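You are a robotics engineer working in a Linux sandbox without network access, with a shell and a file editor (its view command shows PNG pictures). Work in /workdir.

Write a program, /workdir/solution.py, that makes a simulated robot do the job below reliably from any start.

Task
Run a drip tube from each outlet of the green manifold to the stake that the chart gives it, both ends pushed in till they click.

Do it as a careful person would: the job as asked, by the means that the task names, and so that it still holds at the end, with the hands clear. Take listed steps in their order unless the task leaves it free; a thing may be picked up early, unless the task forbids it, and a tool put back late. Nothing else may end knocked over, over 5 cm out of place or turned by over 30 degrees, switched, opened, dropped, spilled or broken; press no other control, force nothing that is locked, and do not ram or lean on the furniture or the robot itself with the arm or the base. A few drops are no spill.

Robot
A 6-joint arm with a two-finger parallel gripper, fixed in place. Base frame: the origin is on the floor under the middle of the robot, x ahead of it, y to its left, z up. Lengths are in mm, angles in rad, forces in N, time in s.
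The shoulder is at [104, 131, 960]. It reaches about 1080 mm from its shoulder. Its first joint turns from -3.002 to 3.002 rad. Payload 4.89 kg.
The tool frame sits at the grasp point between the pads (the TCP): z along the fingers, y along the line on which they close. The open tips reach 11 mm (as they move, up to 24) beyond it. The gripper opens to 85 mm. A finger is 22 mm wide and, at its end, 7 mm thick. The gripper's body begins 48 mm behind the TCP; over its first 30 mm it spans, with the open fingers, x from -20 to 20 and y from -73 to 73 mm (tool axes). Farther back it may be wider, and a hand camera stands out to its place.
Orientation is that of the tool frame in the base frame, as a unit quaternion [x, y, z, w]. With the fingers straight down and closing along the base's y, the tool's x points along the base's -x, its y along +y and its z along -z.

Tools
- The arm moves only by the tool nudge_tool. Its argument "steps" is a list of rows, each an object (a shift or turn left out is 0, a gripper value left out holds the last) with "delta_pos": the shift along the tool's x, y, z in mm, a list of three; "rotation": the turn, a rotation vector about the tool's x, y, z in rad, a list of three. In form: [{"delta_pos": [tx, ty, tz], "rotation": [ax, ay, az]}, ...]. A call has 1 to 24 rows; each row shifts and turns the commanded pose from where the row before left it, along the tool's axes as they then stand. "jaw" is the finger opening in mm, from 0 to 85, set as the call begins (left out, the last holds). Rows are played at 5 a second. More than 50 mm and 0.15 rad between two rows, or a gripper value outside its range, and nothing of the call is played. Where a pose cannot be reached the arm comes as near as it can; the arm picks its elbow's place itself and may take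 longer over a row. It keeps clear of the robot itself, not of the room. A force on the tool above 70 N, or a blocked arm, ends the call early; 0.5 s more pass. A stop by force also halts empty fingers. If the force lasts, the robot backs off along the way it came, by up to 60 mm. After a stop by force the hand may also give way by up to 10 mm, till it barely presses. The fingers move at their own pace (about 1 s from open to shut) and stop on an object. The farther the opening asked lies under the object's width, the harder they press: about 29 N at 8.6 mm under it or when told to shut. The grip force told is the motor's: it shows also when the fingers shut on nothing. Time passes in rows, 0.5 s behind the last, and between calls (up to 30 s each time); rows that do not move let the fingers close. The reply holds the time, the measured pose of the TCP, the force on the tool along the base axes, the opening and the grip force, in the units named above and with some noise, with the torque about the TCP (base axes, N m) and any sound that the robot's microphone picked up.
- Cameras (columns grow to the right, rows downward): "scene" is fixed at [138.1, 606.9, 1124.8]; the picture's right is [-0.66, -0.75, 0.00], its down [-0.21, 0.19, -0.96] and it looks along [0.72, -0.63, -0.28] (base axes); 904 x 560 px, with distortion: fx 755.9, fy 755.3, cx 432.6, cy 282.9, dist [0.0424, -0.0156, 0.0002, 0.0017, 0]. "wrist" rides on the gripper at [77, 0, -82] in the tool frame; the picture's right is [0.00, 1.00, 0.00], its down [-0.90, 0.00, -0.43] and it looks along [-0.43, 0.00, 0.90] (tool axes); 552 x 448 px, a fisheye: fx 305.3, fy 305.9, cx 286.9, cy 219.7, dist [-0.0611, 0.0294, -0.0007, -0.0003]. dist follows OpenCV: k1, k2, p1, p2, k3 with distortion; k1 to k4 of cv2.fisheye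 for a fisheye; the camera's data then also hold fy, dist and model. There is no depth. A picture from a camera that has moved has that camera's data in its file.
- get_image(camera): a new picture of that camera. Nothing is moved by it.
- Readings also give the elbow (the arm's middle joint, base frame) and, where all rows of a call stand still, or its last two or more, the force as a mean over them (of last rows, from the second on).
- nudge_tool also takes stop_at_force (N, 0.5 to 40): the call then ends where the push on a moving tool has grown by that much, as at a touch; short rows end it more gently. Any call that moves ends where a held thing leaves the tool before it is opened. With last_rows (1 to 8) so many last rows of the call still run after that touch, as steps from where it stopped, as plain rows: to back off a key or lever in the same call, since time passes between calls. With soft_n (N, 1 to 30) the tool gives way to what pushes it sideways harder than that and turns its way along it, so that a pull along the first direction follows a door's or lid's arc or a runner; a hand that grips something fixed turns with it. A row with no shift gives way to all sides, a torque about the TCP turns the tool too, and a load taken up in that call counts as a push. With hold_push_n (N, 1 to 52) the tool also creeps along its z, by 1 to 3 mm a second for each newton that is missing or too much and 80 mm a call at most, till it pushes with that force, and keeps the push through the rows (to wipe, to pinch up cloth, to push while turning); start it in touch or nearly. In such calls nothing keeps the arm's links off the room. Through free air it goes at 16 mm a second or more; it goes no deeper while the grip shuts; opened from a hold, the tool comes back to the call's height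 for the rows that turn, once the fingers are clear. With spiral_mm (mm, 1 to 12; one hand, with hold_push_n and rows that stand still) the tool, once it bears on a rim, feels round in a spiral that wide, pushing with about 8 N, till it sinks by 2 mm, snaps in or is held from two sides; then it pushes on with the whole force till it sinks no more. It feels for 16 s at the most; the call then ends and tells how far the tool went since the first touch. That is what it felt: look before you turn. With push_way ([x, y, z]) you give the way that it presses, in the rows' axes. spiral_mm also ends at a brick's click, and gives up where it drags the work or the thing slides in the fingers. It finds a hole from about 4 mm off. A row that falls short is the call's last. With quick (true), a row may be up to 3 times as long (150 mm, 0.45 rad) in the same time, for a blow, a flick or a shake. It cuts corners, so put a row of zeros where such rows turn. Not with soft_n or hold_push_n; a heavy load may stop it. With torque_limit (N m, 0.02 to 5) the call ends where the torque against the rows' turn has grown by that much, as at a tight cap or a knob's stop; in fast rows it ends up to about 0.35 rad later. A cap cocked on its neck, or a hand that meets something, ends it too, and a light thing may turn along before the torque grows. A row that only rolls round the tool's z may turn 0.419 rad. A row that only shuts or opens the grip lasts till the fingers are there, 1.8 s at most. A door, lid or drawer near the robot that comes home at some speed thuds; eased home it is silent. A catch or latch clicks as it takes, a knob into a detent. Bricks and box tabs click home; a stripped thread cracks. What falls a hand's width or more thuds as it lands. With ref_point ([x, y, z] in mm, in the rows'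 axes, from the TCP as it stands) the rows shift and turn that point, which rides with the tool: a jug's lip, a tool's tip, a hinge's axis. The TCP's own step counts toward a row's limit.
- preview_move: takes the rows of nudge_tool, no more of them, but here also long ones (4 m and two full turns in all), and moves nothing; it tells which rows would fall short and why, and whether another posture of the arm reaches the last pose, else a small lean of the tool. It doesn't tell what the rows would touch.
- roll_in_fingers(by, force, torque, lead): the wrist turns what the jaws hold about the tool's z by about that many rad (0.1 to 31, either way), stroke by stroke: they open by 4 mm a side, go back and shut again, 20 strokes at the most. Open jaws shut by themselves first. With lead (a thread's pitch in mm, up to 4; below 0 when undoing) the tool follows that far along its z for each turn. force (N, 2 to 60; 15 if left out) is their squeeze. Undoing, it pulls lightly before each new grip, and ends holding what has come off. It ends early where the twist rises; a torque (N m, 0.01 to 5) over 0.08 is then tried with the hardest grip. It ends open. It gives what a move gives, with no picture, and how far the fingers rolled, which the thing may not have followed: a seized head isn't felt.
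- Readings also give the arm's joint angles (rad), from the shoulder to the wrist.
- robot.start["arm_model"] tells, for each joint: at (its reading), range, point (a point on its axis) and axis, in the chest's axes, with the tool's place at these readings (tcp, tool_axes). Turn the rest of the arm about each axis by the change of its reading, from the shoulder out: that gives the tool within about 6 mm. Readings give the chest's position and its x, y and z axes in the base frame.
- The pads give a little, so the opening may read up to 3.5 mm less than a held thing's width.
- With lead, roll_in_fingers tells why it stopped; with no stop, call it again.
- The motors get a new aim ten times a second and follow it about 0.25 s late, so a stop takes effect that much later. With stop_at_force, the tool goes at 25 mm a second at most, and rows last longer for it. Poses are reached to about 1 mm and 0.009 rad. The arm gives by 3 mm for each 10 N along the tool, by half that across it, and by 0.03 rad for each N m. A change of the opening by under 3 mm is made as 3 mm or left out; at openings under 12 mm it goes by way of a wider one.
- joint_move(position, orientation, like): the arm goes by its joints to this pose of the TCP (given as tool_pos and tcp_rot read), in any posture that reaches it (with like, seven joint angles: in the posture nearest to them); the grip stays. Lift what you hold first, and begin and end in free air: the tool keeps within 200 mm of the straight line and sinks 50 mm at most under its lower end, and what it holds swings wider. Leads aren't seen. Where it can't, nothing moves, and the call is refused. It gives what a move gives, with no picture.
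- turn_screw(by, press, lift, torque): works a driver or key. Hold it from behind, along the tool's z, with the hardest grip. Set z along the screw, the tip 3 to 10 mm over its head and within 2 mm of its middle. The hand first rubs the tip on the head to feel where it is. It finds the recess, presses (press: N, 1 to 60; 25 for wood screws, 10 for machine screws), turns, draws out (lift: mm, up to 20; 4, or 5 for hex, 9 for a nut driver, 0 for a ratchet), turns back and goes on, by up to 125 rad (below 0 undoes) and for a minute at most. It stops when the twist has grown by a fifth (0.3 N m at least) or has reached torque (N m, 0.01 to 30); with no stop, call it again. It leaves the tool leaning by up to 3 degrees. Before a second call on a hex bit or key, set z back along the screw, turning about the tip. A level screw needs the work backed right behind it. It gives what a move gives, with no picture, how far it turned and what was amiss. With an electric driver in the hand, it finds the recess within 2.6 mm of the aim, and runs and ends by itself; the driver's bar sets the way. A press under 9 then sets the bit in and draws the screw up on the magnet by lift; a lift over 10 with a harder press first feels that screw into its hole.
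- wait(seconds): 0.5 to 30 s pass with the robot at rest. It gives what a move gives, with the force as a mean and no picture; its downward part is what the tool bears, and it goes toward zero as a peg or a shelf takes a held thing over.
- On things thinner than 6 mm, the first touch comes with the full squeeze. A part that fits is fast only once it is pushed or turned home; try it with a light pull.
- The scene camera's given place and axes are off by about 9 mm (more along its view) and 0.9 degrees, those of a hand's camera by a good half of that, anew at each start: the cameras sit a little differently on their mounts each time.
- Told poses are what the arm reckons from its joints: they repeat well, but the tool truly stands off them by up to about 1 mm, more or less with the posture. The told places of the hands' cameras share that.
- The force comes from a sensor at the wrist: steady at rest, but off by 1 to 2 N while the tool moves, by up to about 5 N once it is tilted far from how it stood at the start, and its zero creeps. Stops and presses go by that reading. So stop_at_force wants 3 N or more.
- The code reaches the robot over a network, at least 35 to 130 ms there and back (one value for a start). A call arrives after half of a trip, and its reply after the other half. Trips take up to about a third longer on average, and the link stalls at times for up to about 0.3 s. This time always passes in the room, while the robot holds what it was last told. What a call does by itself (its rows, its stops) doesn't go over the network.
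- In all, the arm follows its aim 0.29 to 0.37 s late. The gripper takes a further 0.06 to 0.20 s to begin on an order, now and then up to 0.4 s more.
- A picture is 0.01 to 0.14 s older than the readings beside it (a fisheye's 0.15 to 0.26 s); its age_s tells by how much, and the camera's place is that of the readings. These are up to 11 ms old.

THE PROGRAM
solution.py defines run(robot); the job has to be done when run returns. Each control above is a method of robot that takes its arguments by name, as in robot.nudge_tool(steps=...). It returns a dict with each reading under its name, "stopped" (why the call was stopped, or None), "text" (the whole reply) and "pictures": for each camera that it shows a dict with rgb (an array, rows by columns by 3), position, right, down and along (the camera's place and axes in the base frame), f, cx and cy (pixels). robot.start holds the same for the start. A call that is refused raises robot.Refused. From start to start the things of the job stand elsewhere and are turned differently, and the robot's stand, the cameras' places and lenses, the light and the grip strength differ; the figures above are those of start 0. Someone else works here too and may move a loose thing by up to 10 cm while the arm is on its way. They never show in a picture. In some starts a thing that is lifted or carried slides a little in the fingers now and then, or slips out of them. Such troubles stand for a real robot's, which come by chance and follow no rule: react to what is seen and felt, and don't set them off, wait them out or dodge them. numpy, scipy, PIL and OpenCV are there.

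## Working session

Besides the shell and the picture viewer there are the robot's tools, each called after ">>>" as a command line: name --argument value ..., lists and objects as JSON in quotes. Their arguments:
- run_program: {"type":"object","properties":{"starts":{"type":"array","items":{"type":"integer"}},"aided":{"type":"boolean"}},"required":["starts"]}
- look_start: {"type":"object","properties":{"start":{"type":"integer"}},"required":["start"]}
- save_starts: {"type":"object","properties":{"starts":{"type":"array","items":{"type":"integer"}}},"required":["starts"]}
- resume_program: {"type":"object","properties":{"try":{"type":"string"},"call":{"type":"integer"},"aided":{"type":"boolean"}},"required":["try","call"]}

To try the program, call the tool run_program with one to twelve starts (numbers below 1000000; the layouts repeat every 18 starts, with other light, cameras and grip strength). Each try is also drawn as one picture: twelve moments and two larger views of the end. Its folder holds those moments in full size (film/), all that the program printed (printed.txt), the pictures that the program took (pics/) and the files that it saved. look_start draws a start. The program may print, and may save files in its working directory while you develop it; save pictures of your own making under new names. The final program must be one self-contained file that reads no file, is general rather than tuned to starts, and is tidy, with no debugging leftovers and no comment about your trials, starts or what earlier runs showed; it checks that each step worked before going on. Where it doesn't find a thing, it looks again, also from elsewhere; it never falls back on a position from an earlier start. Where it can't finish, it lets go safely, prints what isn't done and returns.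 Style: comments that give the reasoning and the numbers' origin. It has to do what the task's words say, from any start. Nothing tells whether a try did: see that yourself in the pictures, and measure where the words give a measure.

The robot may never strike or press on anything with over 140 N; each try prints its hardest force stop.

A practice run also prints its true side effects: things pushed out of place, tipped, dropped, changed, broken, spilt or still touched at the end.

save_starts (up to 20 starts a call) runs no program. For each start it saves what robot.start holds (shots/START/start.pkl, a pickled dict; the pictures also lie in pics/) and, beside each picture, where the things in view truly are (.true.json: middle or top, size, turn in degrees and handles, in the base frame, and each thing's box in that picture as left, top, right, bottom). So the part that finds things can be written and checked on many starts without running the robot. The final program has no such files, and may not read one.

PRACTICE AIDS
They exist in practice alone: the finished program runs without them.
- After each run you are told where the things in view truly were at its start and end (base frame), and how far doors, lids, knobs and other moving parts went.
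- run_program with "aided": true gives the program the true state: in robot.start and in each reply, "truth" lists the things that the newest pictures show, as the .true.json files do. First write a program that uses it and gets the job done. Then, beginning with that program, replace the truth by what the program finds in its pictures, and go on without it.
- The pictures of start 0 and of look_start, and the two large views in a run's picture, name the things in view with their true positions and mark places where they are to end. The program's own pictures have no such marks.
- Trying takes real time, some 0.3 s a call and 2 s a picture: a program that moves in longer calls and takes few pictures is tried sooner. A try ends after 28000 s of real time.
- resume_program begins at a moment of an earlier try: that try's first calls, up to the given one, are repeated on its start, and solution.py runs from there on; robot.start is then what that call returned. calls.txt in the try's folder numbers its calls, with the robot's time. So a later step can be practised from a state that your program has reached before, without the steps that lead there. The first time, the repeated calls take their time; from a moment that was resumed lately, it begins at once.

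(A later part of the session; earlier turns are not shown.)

```bash
cd /workdir/dev; cat src/30_view.py src/40_connector.py
```

```text
# ---------------------------------------------------------------------------- pictures

class View:
    """A picture with its camera. `mount` corrects the told pose: a shift and a rotation
    vector, both in the camera's axes."""

    def __init__(self, picture, mount=np.zeros(6)):
        self.picture = picture
        self.rgb = picture["rgb"]
        u, _, vt = np.linalg.svd(np.array([picture["right"], picture["down"], picture["along"]]).T)
        self.position = picture["position"] + u @ vt @ mount[:3]
        self.axes = u @ vt @ Rotation.from_rotvec(mount[3:]).as_matrix()
        self.focal = np.array([picture["f"], picture.get("fy", picture["f"])])
        self.centre = np.array([picture["cx"], picture["cy"]])
        self.dist = np.array(picture.get("dist", np.zeros(5)), float)
        self.fisheye = picture.get("model") == "fisheye"

    def project(self, points):
        q = (np.asarray(points, float) - self.position) @ self.axes
        r = np.hypot(q[..., 0], q[..., 1]) + 1e-9
        if self.fisheye:
            t, terms = np.arctan2(r, q[..., 2]), self.dist[:4]
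        else:
            t, terms = r / np.maximum(q[..., 2], 1e-3), self.dist[[0, 1, 4]]
        bent = t * np.polyval([*terms[::-1], 1], t * t)
        return q[..., :2] * (bent / r)[..., None] * self.focal + self.centre

    def rays(self, pixels):
        pixels = np.asarray(pixels, float)
        undistort = cv2.fisheye.undistortPoints if self.fisheye else cv2.undistortPoints
        flat = undistort(((pixels - self.centre) / self.focal).reshape(-1, 1, 2), np.eye(3), self.dist)[:, 0]
        rays = np.c_[flat, np.ones(len(flat))] @ self.axes.T
        return (rays / norm(rays)[:, None]).reshape(pixels.shape[:-1] + (3,))

    def on_plane(self, pixels, point, normal=UP):
        rays = self.rays(pixels)
        return self.position + rays * ((point - self.position) @ normal / (rays @ normal))[..., None]

    def sample(self, points, layer=None):
        """Colours, or values of a layer of the picture, at an array of points; 0 outside it."""
        layer = self.rgb if layer is None else layer
        pixels = self.project(points).astype(np.float32)
        values = cv2.remap(np.asarray(layer, np.float32), pixels.reshape(-1, pixels.shape[-2], 2), None, cv2.INTER_LINEAR)
        return values.reshape(pixels.shape[:-1] + layer.shape[2:])


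def triangulate(sightings):
    """The point nearest to the rays of (view, pixel) pairs."""
    across = [np.eye(3) - np.outer(ray, ray) for ray in (view.rays(pixel) for view, pixel in sightings)]
    return np.linalg.solve(sum(across), sum(a @ view.position for a, (view, _) in zip(across, sightings)))


def disc(radius):
    return cv2.getStructuringElement(cv2.MORPH_ELLIPSE, (2 * radius + 1,) * 2)


def is_green(rgb):
    """The manifold's paint, about (40, 85, 55). Leaves have less blue than red."""
    r, g, b = np.moveaxis(np.asarray(rgb, np.float32), -1, 0)
    return (g > 1.35 * r + 3) & (g > 1.08 * b) & (b > 0.85 * r)


def find_outlet_row(view):
    """The outlets from left to right, or None: an evenly spaced, level row of white marks on
    green, with more marks (the numbers) above it. The nominal pitch gives their distance."""
    rgb = cv2.GaussianBlur(view.rgb, (0, 0), 0.7)
    green = is_green(rgb)
    solid = cv2.morphologyEx(green.astype(np.uint8), cv2.MORPH_CLOSE, disc(7))
    labels, count = ndimage.label(cv2.morphologyEx(solid, cv2.MORPH_OPEN, disc(3)))
    best, row = 0.12, None
    for label in 1 + np.flatnonzero(np.bincount(labels.ravel(), minlength=count + 1)[1:] > 400):
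        hull = cv2.convexHull(np.argwhere(labels == label)[:, ::-1].astype(np.int32))
        patch = cv2.fillConvexPoly(np.zeros_like(solid), hull, 1) > 0
        white = patch & (rgb.min(2) > 1.2 * np.median(rgb[patch & green, 1]))
        marks, found = ndimage.label(white, np.ones((3, 3)))
        share = np.bincount(marks.ravel(), minlength=found + 1)[1:] / patch.sum()
        kept = 1 + np.flatnonzero((share > 0.002) & (share < 0.05))
        if not LINES < len(kept) < 30:
            continue
        pixels = np.array(ndimage.center_of_mass(white, marks, kept))[:, ::-1]
        if view.rays(pixels)[:, 2].max() > -0.1:
            continue
        level = view.on_plane(pixels, view.position - UP) - view.position
        for a, b in itertools.permutations(level, 2):
            pitch = norm(b - a) / (LINES - 1)
            gaps = norm(np.linspace(a, b, LINES)[:, None] - level) / pitch
            above = np.cross(b - a, level - a)[:, 2] / norm(b - a) / pitch
            if np.cross(b, a)[2] > 0 and gaps.min(1).max() < best and (above > 0.4).sum() >= 4:
                best = gaps.min(1).max()
                row = view.position + level[gaps.argmin(1)] * OUTLET_PITCH / pitch
    return row


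def find_dark_dots(view):
    """Pixels that may be holes, best first: spots darker than all of a ring round them."""
    light = cv2.GaussianBlur(view.rgb.max(2).astype(np.float32), (0, 0), 0.6)
    radii = np.array([2.5, 3.3, 4.3, 5.6, 7.3, 9.5])
    scores = []
    for radius in radii:
        shifts = radius * np.array([ahead(a)[:2] * [1, 0.85] for a in np.arange(12) * 30 * DEG])
        ring = np.min([cv2.warpAffine(light, np.c_[np.eye(2), s], light.shape[::-1]) for s in shifts], 0)
        scores.append((ring - cv2.GaussianBlur(light, (0, 0), radius / 5)) / (ring + 30))
    score = np.max(scores, 0)
    peaks = np.argwhere((score > 0.3) & (score == cv2.dilate(score, disc(5))))
    return sorted((p[::-1].astype(float) for p in peaks), key=lambda p: -score[int(p[1]), int(p[0])])


def find_hole(view, guess, heading, search=5.0):
    """Pixel of the middle of the 6 mm hole near `guess` on an upright face, or None."""
    cell = 0.25
    x, y = np.meshgrid(*[np.arange(-search - 8, search + 8.1, cell)] * 2)
    face = view.sample(guess + x[..., None] * left(heading) + y[..., None] * UP).max(-1)
    r = np.hypot(*np.mgrid[-26:27, -26:27]) * cell

    def mean_over(image, where):
        return cv2.filter2D(image, -1, (where / where.sum()).astype(np.float32))

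    rim = (r > 4.3) & (r < 6)
    dark, light = mean_over(face, r < 2), mean_over(face, rim)
    uneven = np.sqrt(np.maximum(mean_over(face * face, rim) - light ** 2, 0))
    score = np.where(np.hypot(x, y) <= search, (light - dark - 1.5 * uneven) / (light + 20), 0)
    peak = np.unravel_index(score.argmax(), score.shape)
    if score[peak] < 0.3:
        return None
    darkness = np.clip((0.6 - (face - dark[peak]) / (light[peak] - dark[peak])) / 0.4, 0, 1)
    cx, cy = x[peak], y[peak]
    for _ in range(3):
        weight = darkness * (np.hypot(x - cx, y - cy) < 4.5)
        cx, cy = np.average(x, weights=weight), np.average(y, weights=weight)
    return view.project(guess + cx * left(heading) + cy * UP)


def faces(view, port):
    """Whether a hole is near enough and seen squarely enough (within 60 degrees) to be measured."""
    sight = port.position - view.position
    return norm(sight) < 340 and sight @ ahead(port.heading) > 0.5 * norm(sight)


class Port:
    """An outlet or a stake's socket. A connector goes in along `heading`."""

    def __init__(self, position, heading):
        self.position, self.heading = position, heading
        self.name, self.tint = "", None
        self.plugged = self.clicked = False

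    def point(self, inward, leftward=0.0, upward=0.0):
        return self.position + np.array([inward, leftward, upward]) @ frame(self.heading)


def adjust(pictures, ports, mount):
    """Fit the hand camera's mount and the holes' places to all sightings. Returns the mount."""
    sightings = []
    for picture in pictures:
        view = View(picture, mount)
        pixels = {k: find_hole(view, p.position, p.heading, 7) for k, p in enumerate(ports) if faces(view, p)}
        seen = [k for k, pixel in pixels.items() if pixel is not None]
        if seen:
            sightings.append((picture, seen, np.array([pixels[k] for k in seen])))
    places = np.ravel([port.position for port in ports])

    def errors(x):
        points = x[6:].reshape(-1, 3)
        misses = [(View(pic, x[:6]).project(points[seen]) - pixels).ravel() for pic, seen, pixels in sightings]
        # Priors, weighed against 0.2 px: the mount is good to 3 mm and 6 mrad per axis.
        return np.concatenate(misses + [x[:3] * 0.2 / 3, x[3:6] * 0.2 / 0.006, (x[6:] - places) * 0.2 / 20])

    fit = least_squares(errors, np.r_[mount, places], loss="soft_l1", f_scale=0.3, x_scale="jac")
    for port, place in zip(ports, fit.x[6:].reshape(-1, 3)):
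        port.position = place
    print("adjust", fit.x[:3].round(2), (fit.x[3:6] / DEG).round(2), [len(s[1]) for s in sightings], np.abs(fit.fun).max().round(2), fit.fun.std().round(2))  # DEV
    return fit.x[:6]


def find_stakes(views, middle, heading):
    """Sockets of the stakes: dots that agree in three views and sit in an evenly coloured face."""
    dots = [find_dark_dots(view)[:40] for view in views]
    stakes = []
    for i, j in itertools.combinations(range(len(views)), 2):
        for a, b in itertools.product(dots[i], dots[j]):
            point = triangulate([(views[i], a), (views[j], b)])
            offset = point - middle
            if (norm(views[i].project(point) - a) > 2 or not 20 < offset[2] < 120
                    or abs(offset @ ahead(heading)) > 180 or (abs(offset @ left(heading)) < 120 and offset[2] < 50)
                    or any(norm(point - stake.position) < 20 for stake in stakes)):
                continue
            sightings = [(view, find_hole(view, point, heading, 3)) for view in views]
            sightings = [(view, pixel) for view, pixel in sightings if pixel is not None]
            if len(sightings) >= 2:
                stake = Port(triangulate(sightings), heading)
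                rings = [face_colours(view, stake) for view, _ in sightings]
                even = [ring for ring in rings if norm(ring.std(0)) < 0.15 * norm(ring.mean(0))]
                if len(even) >= 2:
                    stake.tint = tint(np.mean(even, (0, 1)))
                    stakes.append(stake)
    return stakes


def face_colours(view, port):
    """Colours on a ring of 8 mm round a hole: outside its rim, inside a stake's face."""
    angles = np.arange(0, 360, 15)[:, None] * DEG
    return view.sample(port.position + 8 * (np.cos(angles) * left(port.heading) + np.sin(angles) * UP))


def tint(colour):
    """A colour's hue as a vector: about 1 long for any vivid paint, short for white."""
    vivid = colour - colour.mean()
    return vivid / np.hypot(norm(vivid), 0.3 * colour.mean() + 1)


def read_chart(view, middle, heading):
    """The swatches' tints for outlets 1 to 6, or None. The chart leans back behind the manifold.
    In each row, from the top, a line leads from the number to a swatch 0.8 rows past its end."""
    slope = np.cos(25 * DEG) * UP + np.sin(25 * DEG) * ahead(heading)
    sheet = middle + 150 * ahead(heading) + grid(range(320, -80, -1), range(380, -380, -1)) @ [slope, left(heading)]
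    rgb = cv2.GaussianBlur(view.sample(sheet), (0, 0), 2, sigmaY=0.7)
    light = rgb.max(2)
    ink = light < 0.8 * cv2.morphologyEx(light, cv2.MORPH_CLOSE, np.ones((11, 1)))
    labels, _ = ndimage.label(ink, np.ones((3, 3)))
    strokes = []
    for label, box in enumerate(ndimage.find_objects(labels), 1):
        y, x = (np.argwhere(labels[box] == label) + [box[0].start, box[1].start]).T
        if np.ptp(x) > 50:
            line = np.polyfit(x, y, 1)
            if np.std(y - np.polyval(line, x)) < 2.2:
                strokes.append([(end, np.polyval(line, end)) for end in (x.min(), x.max())])
    strokes = np.array(sorted(strokes, key=lambda stroke: stroke[1][1]))
    for (_, first), (_, last) in itertools.combinations(strokes, 2):
        pitch = norm(last - first) / (LINES - 1)
        gaps = norm(np.linspace(first, last, LINES)[:, None] - strokes[:, 1])
        if gaps.min(1).max() < 0.25 * pitch:
            starts, ends = strokes[gaps.argmin(1)].swapaxes(0, 1)
            spots = ends + 0.8 * pitch * (ends - starts) / norm(ends - starts)[:, None]
            return np.array([tint(cv2.getRectSubPix(rgb, (7, 7), tuple(spot)).mean((0, 1))) for spot in spots])
    return None

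# ---------------------------------------------------------------------------- connectors

class BenchView(View):
    """A picture of the bench with two layers: `grey`, about 1 on connectors, and `dark`,
    about 1 on tubes. Both are 0 on the wood, whose colour is taken at the given points."""

    def __init__(self, picture, mount, bench_points, clear):
        super().__init__(picture, mount)
        colours = self.sample(bench_points).reshape(-1, 3)
        wood = np.median(colours[colours[:, 0] > 1.1 * colours[:, 2] + 10], 0)
        red, _, blue = np.moveaxis(self.rgb.astype(np.float32), -1, 0)
        # Blue in excess of the wood's share stays 0 in shadows; grey has some 0.4 of the wood's red.
        self.grey = (blue - red * wood[2] / wood[0]) / (0.4 * wood[0])
        self.dark = np.clip((0.6 - self.rgb.max(2) / wood[0]) / 0.3, 0, 1).astype(np.float32)
        self.clear = clear

    def sees(self, points):
        """Whether points are in the picture, beside the hand, and near enough to show a tube."""
        return (self.sample(points, self.clear) > 0.99) & (norm(points - self.position) < 540)


def beside_hand(view, pose):
    """A layer for all pictures of the hand camera: 0 where the hand hides the room, else 1."""
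    rays = view.rays(grid(*map(np.arange, view.rgb.shape[:2]))[..., ::-1]) @ pose.axes
    eye = (view.position - pose.position) @ pose.axes
    hit = eye + rays * (FINGER_HALF - eye[0]) / np.minimum(rays[..., :1], -1e-3)
    span = np.interp(FINGER_END + 3 - hit[..., 2], HAND[:, 0], 1.1 * HAND[:, 3], left=-1)
    in_circle = rays @ (view.axes[:, 2] @ pose.axes) > np.cos(54 * DEG)
    return ((np.abs(hit[..., 1]) > span) & in_circle).astype(np.float32)


class Connector:
    """The middle of a connector's body, and the heading and rise of its barb."""

    def __init__(self, position, heading, pitch=0.0, match=0.0):
        self.position, self.heading, self.pitch, self.match = np.array(position, float), heading, pitch, match
        self.axis = np.cos(pitch) * ahead(heading) + np.sin(pitch) * UP

    @classmethod
    def seated(cls, port):
        return cls(port.point(-BODY_HALF), port.heading)

    def laid_on(self, top):
        return Connector([*self.position[:2], top + BODY_RADIUS], self.heading, 0.0, self.match)

    def point(self, along):
        return self.position + np.multiply.outer(along, self.axis)

    def distance(self, points):
        """Roughly how far points are from its surface."""
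        along = np.clip((points - self.position) @ self.axis, COLLAR_END, BARB_TIP)
        return norm(points - self.point(along)) - np.where(np.abs(along) < BODY_HALF, BODY_RADIUS, COLLAR_RADIUS)

    def outline(self, eye, rays):
        """How far inside the connector's silhouette each ray passes (below 0: outside)."""
        side = np.cross(rays, self.axis)
        sine, cosine = norm(side), rays @ self.axis
        offset = self.position - eye
        aside = np.abs(side @ offset) / sine
        along = (cosine * (rays @ offset) - offset @ self.axis) / sine ** 2
        parts = []
        for back, front, radius in ((COLLAR_END, 0, COLLAR_RADIUS), (-BODY_HALF, BODY_HALF, BODY_RADIUS),
                                    (0, BARB_TIP, BARB_RADIUS)):
            bulge = np.abs(cosine) * np.sqrt(np.maximum(radius ** 2 - aside ** 2, 0))
            parts.append(np.minimum(radius - aside, np.minimum(along - back, front - along) * sine + bulge))
        return np.max(parts, 0)


def fit_connector(views, guess, lying, up_to=np.inf):
    """Fit the silhouette to the views' grey layers. `lying` holds height and pitch at the
    guess; what lies beyond `up_to` along its axis is left out. The result's `match` is the
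    mean correlation."""
    patches = []
    for view in views:
        middle = view.project(guess.position)
        size = 34 * view.focal[0] / norm(guess.position - view.position)
        columns, rows = (np.arange(max(0, int(m - size)), min(limit, int(m + size)))
                         for m, limit in zip(middle, view.grey.shape[::-1]))
        if not view.sees(guess.position[None])[0]:
            continue
        pixels = np.stack(np.meshgrid(columns, rows), -1)
        rays, along = view.rays(pixels), (view.on_plane(pixels, guess.position) - guess.position) @ guess.axis
        near = (guess.outline(view.position, rays) > -6) & (along < up_to)
        patches.append((view.position, rays[near], view.grey[np.ix_(rows, columns)][near], 34 / size))
    if not patches:
        return Connector(guess.position, guess.heading, guess.pitch)

    def placed(x):
        x = np.r_[x, 0, 0]
        return Connector(guess.position + x[[0, 1, 3]], guess.heading + x[2] / 20, guess.pitch + x[4] / 20)

    def errors(x, blur):
        misses = []
        for eye, rays, grey, pixel in patches:
            model = np.tanh(placed(x).outline(eye, rays) / max(blur, 1.2 * pixel))
            model, grey = model - model.mean(), grey - grey.mean()
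            misses.append(model / (norm(model) + 1e-6) - grey / (norm(grey) + 1e-6))
        return misses

    x = np.zeros(3 if lying else 5)
    for blur in (3.0, 0.0):
        x = least_squares(lambda x: np.concatenate(errors(x, blur)), x, method="lm", ftol=1e-4, max_nfev=120).x
    connector = placed(x)
    connector.match = np.mean([1 - miss @ miss / 2 for miss in errors(x, 0.0)])
    return connector


def spot_connectors(views, points, possible):
    """Connectors that the first view shows over a grid of points (1 mm apart, at the height of
    a lying one's axis). The other views tell at which of the `possible` heights they are."""
    view = views[0]
    grey = view.sample(points, view.grey)
    blob = (cv2.GaussianBlur(grey, (0, 0), 3.5) - cv2.GaussianBlur(grey, (0, 0), 12)) * view.sees(points)
    found = []
    for peak in np.argwhere((blob > 0.2) & (blob == cv2.dilate(blob, disc(5)))):
        centre = points[tuple(peak)]
        others = sorted((v for v in views[1:] if v.sees(centre[None])[0]), key=lambda v: norm(v.position - centre))[:2]
        if not others:
            continue
        heights = np.arange(-170, 110, 2.0)
        ray = centre + np.outer(heights, view.position - centre) / (view.position - centre)[2]
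        agreement = np.min([ndimage.uniform_filter1d(v.sample(ray, v.grey), 7) for v in others], 0)
        centre = ray[np.argmax(np.minimum(agreement, 0.7) * possible(ray) - np.abs(heights) / 600)]
        spokes = centre + np.array([np.outer(np.arange(-18, 19), ahead(h * DEG)) for h in range(0, 180, 10)])
        heading = 10 * DEG * np.minimum(view.sample(spokes, view.grey), 0.6).sum(1).argmax()
        fits = [fit_connector([view], Connector(centre, h), True) for h in (heading, heading + np.pi)]
        # The barb is thinner than the collar, and the tube leaves from the collar.
        best = max(fits, key=lambda c: c.match + 0.08 * view.sample(c.point(COLLAR_END - np.arange(2, 10)), view.dark).mean())
        if best.match > 0.55:
            found.append(fit_connector([view] + others, best, False))
    return found
```

```bash
cd /workdir/dev; cat t_hem.py brief.py mont.py state.py ld.py data.py; ls /workdir /workdir/dev; ls /workdir/shots
```

```text
from ld import *
import data,json
for S in range(18):
    d=data.survey(S,m); outs=[m.Port(d.middle+m.left(d.heading)*36*(2.5-k),d.heading) for k in range(6)]
    b=m.Bench(outs); b.stakes=d.stakes; b.edge=-330
    for st in b.stakes:
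        row=sorted((s.position for s in b.planter(b.side(st))),key=lambda p:b.local(p)[1]); st.heading=m.heading_of(row[-1]-row[0])-np.pi/2
    j=m.Job(Replay('17_7')); j.bench=b
    T=json.load(open(glob.glob(f'../shots/{S}/pics/*scene*.true.json')[0]))['things']
    out=[]
    for i,t in enumerate(T):
        if t['name']=='drip tube':
            row=[]
            for c in T[i+1:i+3]:
                if c['name']!='tube connector': continue
                p=np.array(c['centre']); cs=np.array(t['corners']); e=cs[m.norm(cs-p).argmin()]
                con=m.Connector(p,m.heading_of(p-e)).laid_on(b.top); g=j.grasp_pose(con,0)
                row.append((*b.local(p)[:2].round().astype(int),round(m.wrap(con.heading-b.heading)/m.DEG),round(float(b.room(con.position))),g and (round(g.tilt/m.DEG),round(g.roll/m.DEG))))
            if any(r[-1] is None or r[-1][1] or r[-1][0]>20 for r in row): out.append(row)
    print(S,[round(j.tilt_for(q.point(-5),q.heading,(-.21,.21))/m.DEG) for q in b.stakes],[round(j.tilt_for(q.point(-5),q.heading,(-.35,.35))/m.DEG) for q in b.stakes]); [print('     ',r) for r in out]
import sys,re
from replay import rundir
for r in sys.argv[1:]:
    print('==',r); out=[]; last={}
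    for l in open(rundir(r)+'/out.txt'):
        if '] ' not in l: print(l,end=''); continue
        h,t=l.strip().split('] ',1); h=' '.join(h[1:].split()[:2]); w=t.split()[0]; t=re.sub(' +',' ',t); last[w]=t
        if w=='pushed': out.append(('o' if 'outlet' in t else 's')+re.search(r'\d',t)[0]+('' if 'snap' in t else '?'))
        elif w=='squeeze': out.append('Q'+re.search(r'\d',t)[0])
        elif w=='squeezed': out[-1]+='!' if 'snap' in t else '.'
        elif w in('Setback','Stopped:','Not','All','The','PLANTER','is_open?'):
            k=last.get('A') or last.get('B') or ''
            print(' '.join(out),'|',h,t.replace('Setback on the line from outlet','SB')[:70],'|',k[:50],'|',last.get('take','')[5:60]); out=[]
        elif w=='map': last={}
import sys,glob,cv2,numpy as np
# mont.py run_dir kind cols scale [indices...]
run,kind,cols,scale=sys.argv[1],sys.argv[2],int(sys.argv[3]),float(sys.argv[4])
from replay import rundir
run=rundir(run)
fs=sorted(glob.glob(f'{run}/pics/*_{kind}.png'),key=lambda f:int(f.split('/')[-1].split('_')[0]))
allf=list(fs)
if len(sys.argv)>5: fs=eval('fs['+sys.argv[5]+']') if ':' in sys.argv[5] else [fs[int(i)] for i in sys.argv[5:]]
ims=[]
for f in fs:
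    ix=allf.index(f)
    im=cv2.imread(f)
    if kind=='wrist': im=im[::-1,::-1]
    im=cv2.resize(im,None,fx=scale,fy=scale,interpolation=cv2.INTER_AREA)
    cv2.putText(im,'p%d'%ix,(3,im.shape[0]-5),0,.5,(0,255,255),1); ims.append(im)
while len(ims)%cols: ims.append(ims[0]*0)
cv2.imwrite(f'/tmp/{kind}.png',np.vstack([np.hstack(ims[i:i+cols]) for i in range(0,len(ims),cols)]))
# state.py RUN CALL exp.py : replay RUN's own program up to CALL, embed the job's state, build solution.py with exp.py
import sys,types,pickle,base64,zlib,io,contextlib,os,numpy as np
from replay import *
from build import source
def job_at(run,call):
    cache=f'/tmp/state_{run}_{call}.pkl'
    if os.path.exists(cache): return open(cache,'rb').read()
    m=types.ModuleType('sol'); sys.modules['sol']=m
    exec(compile(open(rundir(run)+'/solution.py').read(),'old','exec'),m.__dict__)
    try:
        with contextlib.redirect_stdout(io.StringIO()): m.run(Replay(run,call))
    except End: pass
    j=m.robot_job[-1]
    d=dict(job={k:v for k,v in j.__dict__.items() if k not in('arm','eyes','snapshot')},aim=j.arm.aim,mount=j.eyes.mount)
    b=pickle.dumps(d); open(cache,'wb').write(b); return b
if __name__=='__main__':
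    b=base64.b64encode(zlib.compress(job_at(sys.argv[1],int(sys.argv[2])))).decode()
    pre=f'''
def restore(robot):
    import pickle,base64,zlib,io
    class U(pickle.Unpickler):
        def find_class(s,m,n): return globals()[n] if m=='sol' else super().find_class(m,n)
    d=U(io.BytesIO(zlib.decompress(base64.b64decode("{b}")))).load()
    job=Job(robot); job.__dict__.update(d['job']); job.arm.aim=d['aim']; job.eyes.mount=d['mount']; job.eyes.bench=job.bench
    robot_job.append(job)
    return job
'''
    open('/workdir/dev/_exp.py','w').write(pre+open(sys.argv[3]).read())
    s=source('_exp.py'); compile(s,'s','exec'); open('/workdir/solution.py','w').write(s); print(len(s))
import sys,pickle,io
from replay import *
from state import job_at
m=module()
class U(pickle.Unpickler):
    def find_class(s,mod,n): return getattr(m,n) if mod=='sol' else super().find_class(mod,n)
def state(run,call): return U(io.BytesIO(job_at(run,call))).load()
import re,numpy as np,json,glob
from replay import *
def nums(s): return np.array([float(x) for x in re.findall(r'-?\d+\.?\d*',s)])
def survey(S,m):
    d=f'/workdir/runs/{"007" if S in (0,1,2,3,5,8) else "008"}_start{S}'
    L=[l.split('] ',1)[1] for l in open(d+'/out.txt')]
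    a=nums([l for l in L if l.startswith('adjust')][-1]); mount=np.r_[a[:3],a[3:6]*np.pi/180]
    i=[k for k,l in enumerate(L) if l.startswith('middle')][0]; a=nums(L[i]); mid=a[:3]; h=a[3]*np.pi/180
    F=np.array([m.ahead(h),m.left(h),m.UP])
    st=[m.Port(mid+nums(l)[:3]@F,h) for l in L[i+3:i+9]]
    views=[m.View(load(f),mount) for f in picfiles(d,'wrist')]
    scene=m.View(load(picfiles(d,'scene')[0]))
    return types.SimpleNamespace(dir=d,mount=mount,middle=mid,heading=h,F=F,stakes=st,views=views,tops=views[-3:],chart=views[-10],stakeviews=views[-9:-3],calib=views[-17:-10],scene=scene)
/workdir:
dev
pics
runs
shots
solution.py
start0

/workdir/dev:
_exp.py
ba0.py
ba1.py
brief.py
build.py
crop.py
data.py
ed.py
exp_anchor.py
exp_back.py
exp_down.py
exp_hold.py
exp_lay.py
exp_plug.py
exp_probe.py
exp_slide.py
exp_sq.py
exp_sq2.py
exp_sq3.py
exp_survey.py
geo.py
ld.py
lib0.py
mont.py
moved.py
plog.py
rec.py
replay.py
src
src_017
src_old
state.py
t_chart.py
t_choose.py
t_head.py
t_hem.py
t_map.py
t_shift.py
t_sq.py
0
1
10
11
12
13
14
15
16
17
2
3
4
5
6
7
8
9
```

```bash
cd /workdir/dev; python3 t_hem.py; cat replay.py ed.py build.py; python3 brief.py 33_0 33_4 33_13 33_5
```

```text
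0 [22, 13, 5, 4, 4, 4] [27, 16, 8, 4, 4, 4]
      [(-117, 193, 88, 117, (4, 0)), (-85, -266, -95, 58, (4, 5))]
      [(-122, 383, 133, 169, (4, 0)), (-25, -37, -107, 25, None)]
1 [5, 4, 4, 4, 4, 4] [7, 4, 4, 4, 4, 4]
      [(-152, 349, 102, 161, (4, 0)), (-39, -99, -74, 39, (4, 10))]
2 [4, 4, 4, 4, 4, 4] [4, 4, 4, 4, 4, 4]
      [(-100, 227, 88, 77, (4, 0)), (-74, -227, -65, 46, (24, 5))]
3 [7, 4, 4, 4, 4, 9] [11, 4, 4, 4, 5, 13]
      [(-33, 111, 77, 33, (4, -15)), (-61, -350, -91, 54, (4, 10))]
      [(-59, 345, 86, 72, (4, 0)), (-29, -110, -88, 29, (4, 20))]
4 [22, 13, 7, 4, 4, 6] [26, 17, 9, 4, 4, 10]
      [(-20, 282, 91, 36, (4, -20)), (-19, -180, -92, 18, None)]
      [(-38, 149, 72, 38, (4, -10)), (-72, -298, -75, 71, (14, 0))]
5 [26, 18, 12, 4, 4, 4] [29, 21, 14, 4, 4, 4]
      [(-149, 376, 107, 165, (4, 0)), (-55, -63, -122, 55, (4, 5))]
      [(0, 207, 67, 35, (24, -10)), (-68, -241, -85, 45, (4, 15))]
6 [4, 4, 4, 4, 4, 13] [4, 4, 4, 4, 4, 25]
      [(-45, 343, 74, 54, (14, -5)), (-154, -102, -96, 128, (4, 0))]
7 [23, 11, 4, 4, 4, 4] [28, 16, 6, 4, 4, 4]
      [(-36, 94, 85, 36, (4, -15)), (-89, -363, -111, 77, (4, 10))]
8 [4, 4, 4, 4, 4, 4] [4, 4, 4, 4, 4, 4]
      [(-47, 121, 82, 47, (14, -5)), (-107, -337, -95, 97, (4, 0))]
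      [(-49, 328, 82, 62, (4, -5)), (-116, -130, -98, 92, (4, 0))]
      [(-125, 141, 143, 125, (4, 0)), (-68, -280, -95, 54, (4, 15))]
9 [4, 4, 4, 4, 4, 4] [8, 4, 4, 4, 4, 4]
      [(-14, 149, 71, 34, (4, -20)), (-164, -266, -100, 141, (4, 0))]
      [(-104, 193, 77, 104, (4, 0)), (-84, -263, -88, 61, (4, 5))]
10 [4, 4, 4, 4, 4, 4] [4, 4, 4, 4, 4, 4]
      [(-41, 322, 67, 17, None), (-121, -124, -91, 119, (4, 0))]
      [(-54, 153, 80, 22, (24, -5)), (-92, -306, -88, 90, (4, 0))]
11 [7, 4, 4, 4, 4, 4] [11, 4, 4, 4, 4, 5]
      [(-73, 243, 87, 45, (4, -15)), (-173, -197, -77, 148, (4, 0))]
      [(-87, 187, 93, 59, (4, -5)), (-58, -274, -86, 40, (4, 20))]
12 [4, 4, 4, 4, 4, 4] [4, 4, 4, 4, 4, 4]
      [(-68, 296, 106, 62, (4, -10)), (-111, -159, -91, 109, (4, 0))]
      [(-50, 149, 79, 50, (4, -5)), (-16, -296, -64, 13, None)]
13 [4, 4, 4, 4, 4, 4] [4, 4, 4, 4, 4, 4]
      [(-25, 96, 84, 25, (4, -20)), (-61, -365, -94, 27, None)]
14 [4, 4, 4, 4, 4, 4] [4, 4, 4, 4, 4, 5]
15 [5, 4, 4, 4, 4, 6] [9, 4, 4, 4, 4, 11]
      [(-47, 88, 86, 47, (14, -5)), (-89, -371, -110, 84, (4, 5))]
      [(-45, 162, 79, 31, (24, -5)), (-117, -294, -100, 106, (4, 0))]
16 [4, 4, 4, 4, 4, 4] [4, 4, 4, 4, 4, 4]
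      [(-23, 131, 83, 23, (4, -20)), (-97, -325, -97, 90, (4, 0))]
17 [4, 4, 4, 4, 4, 4] [4, 4, 4, 4, 4, 4]
      [(-106, 332, 96, 104, (4, 0)), (-36, -125, -80, 35, (14, 10))]
      [(-196, 231, 106, 196, (4, 0)), (-23, -191, -50, 22, (34, 5))]
      [(1, 196, 75, 7, None), (-88, -245, -83, 88, (4, 0))]
import pickle,glob,cv2,numpy as np,types,sys
from build import source
np.set_printoptions(precision=2,suppress=True,linewidth=200,legacy='1.25')
def module(extra=None):
    m=types.ModuleType('sol'); s=source(extra); open('/tmp/sol_built.py','w').write(s); exec(compile(s,'/tmp/sol_built.py','exec'),m.__dict__); return m
class End(BaseException): pass
def rundir(run):
    a=str(run).split('_')
    return glob.glob(f'/workdir/runs/{int(a[0]):03d}_'+(f'start{a[1]}' if len(a)>1 else '*'))[0]
def picfiles(d,c): return sorted(glob.glob(f'{d}/pics/*_{c}.png'),key=lambda f:int(f.split('/')[-1].split('_')[0]))
def load(f):
    import json
    p=json.load(open(f[:-4]+'.json')); p={k:(np.array(v) if isinstance(v,list) else v) for k,v in p.items()}
    p['rgb']=np.ascontiguousarray(cv2.imread(f)[...,::-1]); return p
class Replay:
    class Refused(Exception): pass
    def __init__(s,run,until=10**9):
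        s.replay=True; s.dir=rundir(run); s.start,s.log=pickle.load(open(s.dir+'/log.pkl','rb')); s.i=0; s.until=until
        s.files={c:picfiles(s.dir,c) for c in ('scene','wrist')}; s.n={'scene':0,'wrist':0}; s.fill(s.start)
    def fill(s,r):
        for c,p in r['pictures'].items():
            p['rgb']=np.ascontiguousarray(cv2.imread(s.files[c][s.n[c]])[...,::-1]); s.n[c]+=1
    def __getattr__(s,name):
        def f(**k):
            if s.i>=min(len(s.log),s.until): raise End()
            n,kk,r=s.log[s.i]; s.i+=1
            if n!=name: print('DIVERGED at',s.i,n,name); raise End()
            r=dict(r); r['pictures']={c:dict(p) for c,p in r['pictures'].items()}; s.fill(r); return r
        return f
def sub(f,*pairs):
    s=open('/workdir/dev/src/'+f).read()
    for a,b in pairs:
        assert s.count(a)==1,(f,a,s.count(a)); s=s.replace(a,b)
    open('/workdir/dev/src/'+f,'w').write(s)
import sys,glob,re
def source(extra=None,final=False):
    s=''.join(open(f).read() for f in sorted(glob.glob('/workdir/dev/src/*.py')))
    if final: return ''.join(l for l in s.splitlines(True) if not l.rstrip().endswith('# DEV')).rstrip()+'\n'
    if extra: s+=open(f'/workdir/dev/{extra}').read()
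    return s+open('/workdir/dev/rec.py').read()
if __name__=='__main__':
    a=sys.argv[1] if len(sys.argv)>1 else None
    s=source(final=True) if a=='final' else source(a)
    compile(s,'solution.py','exec'); open('/workdir/solution.py','w').write(s)
== 33_0
o4 s4 o1 s1 o2 s2 o3 s3 o5 s5 | c499 p129 SB 6: the hand met something on its way down. | A [-118. 175. 6.] [ -90. -282. 6.] 346 276 False u | 
 | c525 p137 SB 6: the tube is caught. | A [-118. 177. 6.] [ -90. -280. 6.] 594 260 False u | True 12.8 [-0.16 -0. 1.03] tilt 4 roll 0 collar -19.5
 | c544 p144 SB 6: there is no room for the hand at the connector. | A [ -92. -281. 6.] [-120. 175. 6.] 210 0 True unpa | 
 | c558 p151 SB 6: there is no room for the hand at the connector. | A [ -92. -281. 6.] [-120. 175. 6.] 460 0 True unpa | 
 | c579 p159 SB 6: the fingers did not close on the connector alone. | A [-120. 175. 6.] [ -92. -281. 6.] 570 252 False u | True 4.3 [-0.36 0. 11.54] tilt 4 roll 0 collar -17.75
 | c603 p167 SB 6: the fingers did not close on the connector alone. | A [ -93. -279. 6.] [-107. 178. 6.] 703 0 True unpa | True 4.1 [ 2.04 -0. 8.07] tilt 34 roll 20 collar -19.0
 | c616 p172 PLANTER MOVED |  | 
 | c626 p177 is_open? the stake of line 3 |  | 
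 | c628 p178 is_open? the stake of line 5 |  | 
 | c640 p181 SB 6: the connector sits badly in the fingers. | A [-107. 178. 6.] [ -89. -279. 6.] 746 176 False u | True 12.5 [-1.09 -0. 5.79] tilt 4 roll 0 collar -18.25
 | c657 p187 is_open? the stake of line 3 |  | 
 | c659 p188 is_open? the stake of line 4 |  | 
 | c659 p188 The tube has come out of the stake of line 4. |  | 
 | c659 p188 Not done: no tube has clicked into the stake of line 4, outlet 6, the  |  | 
== 33_4
 | c57 p25 SB 4: the connector sits badly in the fingers. | A [-21. 280. 6.] [ -20. -178. 6.] -140 0 True unpa | True 12.2 [-0.34 -0. 6.96] tilt 4 roll -20 collar -21.0
o4 s4? o1 s1 o2 s2? o3 s3? | c466 p115 is_open? the stake of line 4 |  | 
o5 s5 | c556 p137 is_open? the stake of line 4 |  | 
 | c570 p140 SB 6: the tube is caught. | A [-42. 328. 6.] None 141 20 False unpaired 1 | False 12.9 [-0.18 0. 0.21] tilt 24 roll 0 collar -23.5
 | c587 p146 is_open? the stake of line 2 |  | 
 | c587 p146 The tube has come out of the stake of line 2. |  | 
 | c589 p147 is_open? the stake of line 4 |  | 
 | c599 p152 SB 2: the tube's loose end is not in sight. | B None [ 22.96 139.87] | 
 | c611 p158 is_open? the stake of line 4 |  | 
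 | c622 p161 SB 2: the fingers did not close on the connector alone. | B (array([-94., 255., 28.]), -34, 36) [ 4.7 37.95] | False 0.0 [ 2.12 -0. -0.3 ] tilt 23 roll 0 collar -13.0
 | c646 p169 SB 2: the fingers did not close on the connector alone. | B (array([-100., 253., 24.]), -38, 24) [ 4.49 53.5 | False 0.0 [ 0.91 -0. -0.15] tilt 23 roll 0 collar -27.2
 | c661 p175 is_open? the stake of line 4 |  | 
 | c672 p178 SB 2: the fingers did not close on the connector alone. | B (array([-104., 254., 23.]), -39, 20) [ 5.01 55.7 | False 0.0 [ 0.64 -0. -0.17] tilt 23 roll 0 collar -25.7
 | c687 p184 is_open? the stake of line 4 |  | 
 | c711 p189 SB 2: the connector slipped out of the fingers. | B (array([-108., 259., 25.]), -40, 60) [ 4.66 57.8 | False 11.9 [ 1.29 -0. -0.35] tilt 22 roll 0 collar -25.
 | c726 p195 is_open? the stake of line 4 |  | 
s2? | c784 p207 is_open? the stake of line 4 |  | 
 | c798 p210 SB 6: the tube is caught. | A [-46. 330. 6.] None 151 28 False unpaired 2 | False 12.9 [ 0.17 -0. 0.47] tilt 14 roll 0 collar -22.2
 | c815 p216 is_open? the stake of line 4 |  | 
 | c829 p219 SB 6: the tube is caught. | A [-47. 330. 6.] None 188 64 False unpaired 2 | False 12.9 [-0.83 -0. 0.37] tilt 24 roll 0 collar -23.0
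 | c846 p225 is_open? the stake of line 2 |  | 
 | c846 p225 The tube has come out of the stake of line 2. |  | 
 | c848 p226 is_open? the stake of line 4 |  | 
s2? | c913 p238 is_open? the stake of line 4 |  | 
 | c927 p241 SB 6: the tube is caught. | A [-48. 331. 6.] None 224 100 False unpaired 2 | False 12.2 [ 0.87 -0. 0.44] tilt 24 roll 0 collar -24.2
 | c944 p247 is_open? the stake of line 2 |  | 
 | c944 p247 The tube has come out of the stake of line 2. |  | 
 | c946 p248 is_open? the stake of line 4 |  | 
 | c950 p250 SB 2: there is no room for the hand at the connector. | B (array([ 2., 294., 6.]), -37, 156) [ 5.13 16.43] | 
 | c962 p256 is_open? the stake of line 4 |  | 
 | c974 p259 SB 2: the connector sits badly in the fingers. | B (array([ 2., 294., 6.]), -38, 140) [ 4.95 16.95] | True 11.9 [ 1.29 -0. 3.06] tilt 35 roll 20 collar -26.2
 | c992 p265 is_open? the stake of line 4 |  | 
s2 | c1045 p277 is_open? the stake of line 4 |  | 
 | c1059 p280 SB 6: the tube is caught. | A [-48. 332. 6.] None 208 84 False unpaired 1 | False 12.9 [1.29 0. 0.08] tilt 25 roll 0 collar -22.75
 | c1076 p286 is_open? the stake of line 4 |  | 
 | c1090 p289 SB 6: the tube is caught. | A [-50. 331. 6.] None 185 60 False unpaired 2 | False 12.9 [0.12 0. 0.55] tilt 24 roll 0 collar -23.5
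 | c1107 p295 is_open? the stake of line 4 |  | 
 | c1121 p298 SB 6: the tube is caught. | A [-53. 331. 6.] None 150 24 False unpaired 2 | False 12.9 [-0.31 -0. 0.41] tilt 24 roll 0 collar -23.7
 | c1138 p304 is_open? the stake of line 4 |  | 
 | c1152 p307 SB 6: the tube is caught. | A [-53. 331. 6.] None 131 4 False unpaired 1 | False 12.9 [0.96 0. 0.17] tilt 24 roll 0 collar -22.0
 | c1169 p313 is_open? the stake of line 4 |  | 
 | c1183 p316 SB 6: the tube is caught. | A [-55. 330. 6.] None 140 12 False unpaired 2 | False 12.9 [0.59 0. 0.35] tilt 24 roll 0 collar -23.25
 | c1200 p322 is_open? the stake of line 4 |  | 
 | c1214 p325 SB 6: the tube is caught. | A [-57. 330. 6.] None 140 12 False unpaired 1 | False 12.9 [ 0.98 0. -0.2 ] tilt 24 roll 0 collar -23.0
 | c1231 p331 is_open? the stake of line 4 |  | 
 | c1245 p334 SB 6: the tube is caught. | A [-57. 330. 6.] None 137 8 False unpaired 2 | False 12.9 [ 0.61 -0. 0.5 ] tilt 24 roll 0 collar -23.0
 | c1262 p340 is_open? the stake of line 4 |  | 
 | c1262 p340 Not done: no tube has clicked into the stake of line 4, the stake of l |  | 
== 33_13
 | c57 p25 SB 4: the connector sits badly in the fingers. | A [-57. 228. 6.] [ -58. -224. 6.] -121 0 True unpa | True 12.4 [-0.48 0. 5.37] tilt 4 roll -20 collar -19.75
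o4 s4? o1 s1 o2 s2 o3 s3? o5 s5? | c576 p137 SB 6: there is no room for the hand at the connector. | A [ -61. -363. 6.] [-25. 93. 6.] 1880 0 True unpai | 
 | c590 p144 SB 6: there is no room for the hand at the connector. | A [ -60. -363. 6.] [-25. 93. 6.] 2130 0 True unpai | 
 | c604 p151 SB 6: there is no room for the hand at the connector. | A [ -61. -363. 6.] [-25. 93. 6.] 2380 0 True unpai | 
 | c619 p158 SB 6: the connector is no longer where it was seen. | A [ -33. -226. 6.] None 2155 36 True unpaired 1 | 
 | c634 p165 SB 6: the connector is no longer where it was seen. | A [-44. 273. 119.] None 696 124 False unpaired 2 | 
 | c648 p172 SB 6: there is no room for the hand at the connector. | A [-40. 272. 115.] None 1002 196 False unpaired 2 | 
 | c662 p179 SB 6: there is no room for the hand at the connector. | A [-24. 92. 6.] [ -60. -363. 6.] 2520 640 True unp | 
 | c672 p184 Not done: no tube has clicked into the stake of line 4, the stake of l |  | 
== 33_5
 | c57 p25 SB 4: the connector sits badly in the fingers. | A [ -69. -239. 6.] [ -1. 206. 6.] -116 0 True unpa | True 12.7 [-0.48 -0. 4.5 ] tilt 4 roll 15 collar -19.75
o4 s4 o1 s1 o2 s2 o3 s3 | c437 p117 SB 5: the fingers did not close on the connector alone. | A [-210. -271. 6.] [-166. 159. 6.] 161 56 False un | True 0.0 [-0.58 0. 11.49] tilt 4 roll 0 collar -19.25
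 | c461 p125 SB 5: the fingers did not close on the connector alone. | A [-238. -264. 6.] [-180. 189. 6.] 195 76 False un | True 0.0 [ 0.18 0. 11.09] tilt 4 roll 0 collar -20.5
 | c486 p133 SB 5: the connector sits badly in the fingers. | A [-179. 189. 6.] [-239. -264. 6.] 268 148 False u | True 12.7 [ 1.3 -0. 4.23] tilt 5 roll 0 collar -19.5
o5 s5 o6 s6 | c682 p180 All lines are run, and every end has clicked. |  | 
```

View /workdir/start0/pics/000_scene.png

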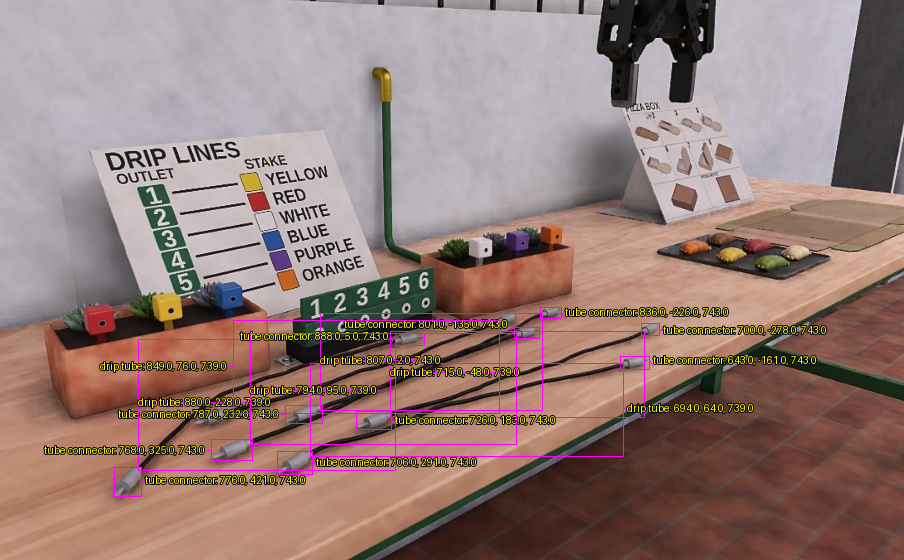

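```bash
cd /workdir/dev; ls /workdir/runs | tail -8; ls /workdir/runs/033_start5 /workdir/runs/033_start5/film; grep -n "map\| A \| B \|landing" /workdir/runs/033_start5/out.txt | cut -c1-330
```

```text
029_start11
030_start11
031_start11
032_start11
033_start0
033_start13
033_start4
033_start5
/workdir/runs/033_start5:
calls.txt
film
film.png
log.pkl
out.txt
pics
printed.txt
solution.py

/workdir/runs/033_start5/film:
00_0s.png
01_41s.png
02_114s.png
03_182s.png
04_254s.png
05_426s.png
06_591s.png
07_831s.png
08_977s.png
09_1144s.png
10_1382s.png
11_1527s.png
5:[c45 p22 74s] map  [(-54, -61, 6, -119, 0.97), (-46, 266, 6, 86, 0.97), (-69, -239, 6, -83, 0.97), (-165, -159, 6, -128, 0.97), (-184, 261, 6, 119, 0.97), (-162, 158, 6, 60, 0.96), (-1, 206, 6, 66, 0.96), (-179, 189, 6, 91, 0.96), (-148, 375, 6, 105, 0.96), (-147, -179, 6, -101, 0.95), (-211, -271, 6, -78, 0.95), (-236, -264, 
6:[c45 p22 74s] A [ -69. -239.    6.] [ -1. 206.   6.] -116 0 True unpaired 3
11:[c72 p30 145s] map  [(-56, -62, 6, -117, 0.97), (-9, 200, 6, 64, 0.97), (-168, -164, 6, -122, 0.97), (-184, 260, 6, 119, 0.97), (-48, 265, 6, 86, 0.97), (-162, 158, 6, 60, 0.96), (-179, 189, 6, 92, 0.96), (-147, -179, 6, -101, 0.96), (-122, -240, 6, -90, 0.96), (-150, 374, 6, 106, 0.96), (-211, -271, 6, -78, 0.94), (-237, -26
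12:[c72 p30 145s] A [-122. -240.    6.] [ -9. 200.   6.] 61 0 False unpaired 2
16:[c88 p33 213s] landing [-234.   312.1    6.5]
20:[c116 p40 263s] map snap [(-56, -62, 6, -116, 0.97), (-78, 301, 6, 68, 0.97), (-184, 261, 6, 119, 0.97), (-166, 159, 6, 62, 0.96), (-147, -180, 6, -101, 0.96), (-197, -140, 6, -94, 0.96), (-150, 374, 6, 105, 0.96), (-179, 189, 6, 92, 0.95), (-210, -271, 6, -77, 0.95), (-233, 300, 6, 86, 0.94), (-237, -264, 6, -100, 0.94), (28
21:[c116 p40 263s] B (array([-233.,  300.,    6.]), 86, 0) [ 5.95  6.56 18.9 ]
28:[c163 p51 362s] map snap [(-56, -62, 6, -116, 0.97), (-78, 301, 6, 68, 0.97), (-184, 261, 6, 119, 0.96), (-166, 159, 6, 63, 0.96), (-148, -180, 6, -102, 0.96), (-150, 374, 6, 106, 0.96), (-197, -140, 6, -94, 0.96), (-179, 189, 6, 92, 0.95), (-210, -271, 6, -78, 0.94), (-237, -264, 6, -100, 0.94)]
29:[c163 p51 362s] A [-150.  374.    6.] [-56. -62.   6.] 75 0 False unpaired 0
33:[c179 p54 426s] landing [-204.    420.39    6.5 ]
37:[c208 p61 476s] map snap [(-184, 261, 6, 119, 0.97), (-71, 275, 6, 84, 0.97), (-185, -157, 6, -122, 0.97), (-147, -180, 6, -101, 0.97), (-196, 415, 6, 54, 0.94), (-237, -264, 6, -100, 0.94), (-210, -271, 6, -77, 0.94), (-179, 189, 6, 93, 0.89), (-166, 159, 6, 63, 0.89), (-132, 126, 18, -129, 0.58)]
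38:[c208 p61 476s] B (array([-196.,  415.,    6.]), 54, 0) [ 5.44  7.92 19.12]
45:[c252 p72 569s] map snap [(-184, 261, 6, 119, 0.97), (-147, -180, 6, -100, 0.97), (-185, -157, 6, -122, 0.96), (-179, 189, 6, 91, 0.95), (-71, 275, 6, 83, 0.95), (-210, -272, 6, -77, 0.94), (-237, -264, 6, -100, 0.94), (-166, 159, 6, 63, 0.87), (-74, 134, 6, 132, 0.64), (-132, 21, 14, 131, 0.56)]
46:[c252 p72 569s] A [-184.  261.    6.] [-147. -180.    6.] 92 0 False unpaired 2
50:[c268 p75 635s] landing [-189.   384.3    6.5]
54:[c296 p82 684s] map snap [(-109, -185, 6, -90, 0.97), (-190, 381, 6, 77, 0.96), (-179, 189, 6, 91, 0.95), (-53, 269, 6, 77, 0.95), (-210, -271, 6, -77, 0.94), (-237, -264, 6, -101, 0.93), (-166, 159, 6, 64, 0.88)]
55:[c296 p82 684s] B (array([-190.,  381.,    6.]), 77, 0) [  4.98  75.28 446.09]
62:[c340 p93 772s] map snap [(-109, -184, 6, -90, 0.96), (-179, 189, 6, 91, 0.95), (-210, -271, 6, -78, 0.94), (-237, -264, 6, -101, 0.93), (-53, 270, 6, 78, 0.92), (-166, 159, 6, 62, 0.88)]
63:[c340 p93 772s] A [-109. -184.    6.] [-53. 270.   6.] 55 0 False unpaired 0
67:[c356 p96 831s] landing [-159.  -311.8    6.5]
71:[c383 p103 879s] map snap [(-164, -318, 6, -72, 0.95), (-210, -271, 6, -77, 0.95), (-179, 189, 6, 92, 0.94), (-237, -264, 6, -101, 0.93), (-166, 159, 6, 63, 0.89)]
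72:[c383 p103 879s] B (array([-164., -318.,    6.]), -72, 0) [ 5.99 23.66 26.83]
79:[c426 p114 962s] map snap [(-179, 189, 6, 92, 0.95), (-210, -271, 6, -77, 0.94), (-237, -264, 6, -101, 0.93), (-166, 159, 6, 63, 0.87)]
80:[c426 p114 962s] A [-210. -271.    6.] [-166.  159.    6.] 161 56 False unpaired 0
84:[c450 p122 1010s] map snap [(-180, 189, 6, 92, 0.94), (-211, -272, 6, -78, 0.94), (-238, -264, 6, -102, 0.93), (-166, 159, 6, 63, 0.87)]
85:[c450 p122 1010s] A [-238. -264.    6.] [-180.  189.    6.] 195 76 False unpaired 0
89:[c474 p130 1060s] map snap [(-179, 189, 6, 92, 0.94), (-212, -273, 6, -78, 0.94), (-239, -264, 6, -102, 0.93), (-166, 159, 6, 63, 0.88), (-11, 302, 6, 72, 0.66)]
90:[c474 p130 1060s] A [-179.  189.    6.] [-239. -264.    6.] 268 148 False unpaired 1
95:[c501 p138 1119s] map snap [(-220, 191, 6, 95, 0.95), (-239, -263, 6, -101, 0.93), (-217, -275, 6, -81, 0.93), (-180, 153, 6, 53, 0.9), (-2, 228, 6, -168, 0.63)]
96:[c501 p138 1119s] A [-220.  191.    6.] [-239. -263.    6.] 119 0 False unpaired 1
100:[c517 p141 1180s] landing [-189.   -383.89    6.5 ]
104:[c545 p148 1229s] map snap [(-196, -383, 6, -81, 0.95), (-226, -294, 6, -91, 0.93), (-177, 146, 6, 86, 0.88), (-1, 64, 29, -163, 0.75)]
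105:[c545 p148 1229s] B (array([-196., -383.,    6.]), -81, 0) [   5.77   49.37 3903.94]
112:[c591 p159 1324s] map snap [(-226, -294, 6, -91, 0.93), (-177, 146, 6, 86, 0.89), (-48, -242, 6, -4, 0.57)]
113:[c591 p159 1324s] A [-226. -294.    6.] [-177.  146.    6.] 113 0 False unpaired 1
117:[c607 p162 1382s] landing [-189.   -419.95    6.5 ]
121:[c635 p169 1432s] map snap [(-185, -393, 6, -79, 0.96)]
122:[c635 p169 1432s] B (array([-185., -393.,    6.]), -79, 0) [6.14]
129:[c682 p180 1526s] map snap []
```

```bash
cd /workdir/dev; python3 mont.py 33_5 wrist 3 0.9 109 110 111 112 113 177
```

```text
(no output)
```

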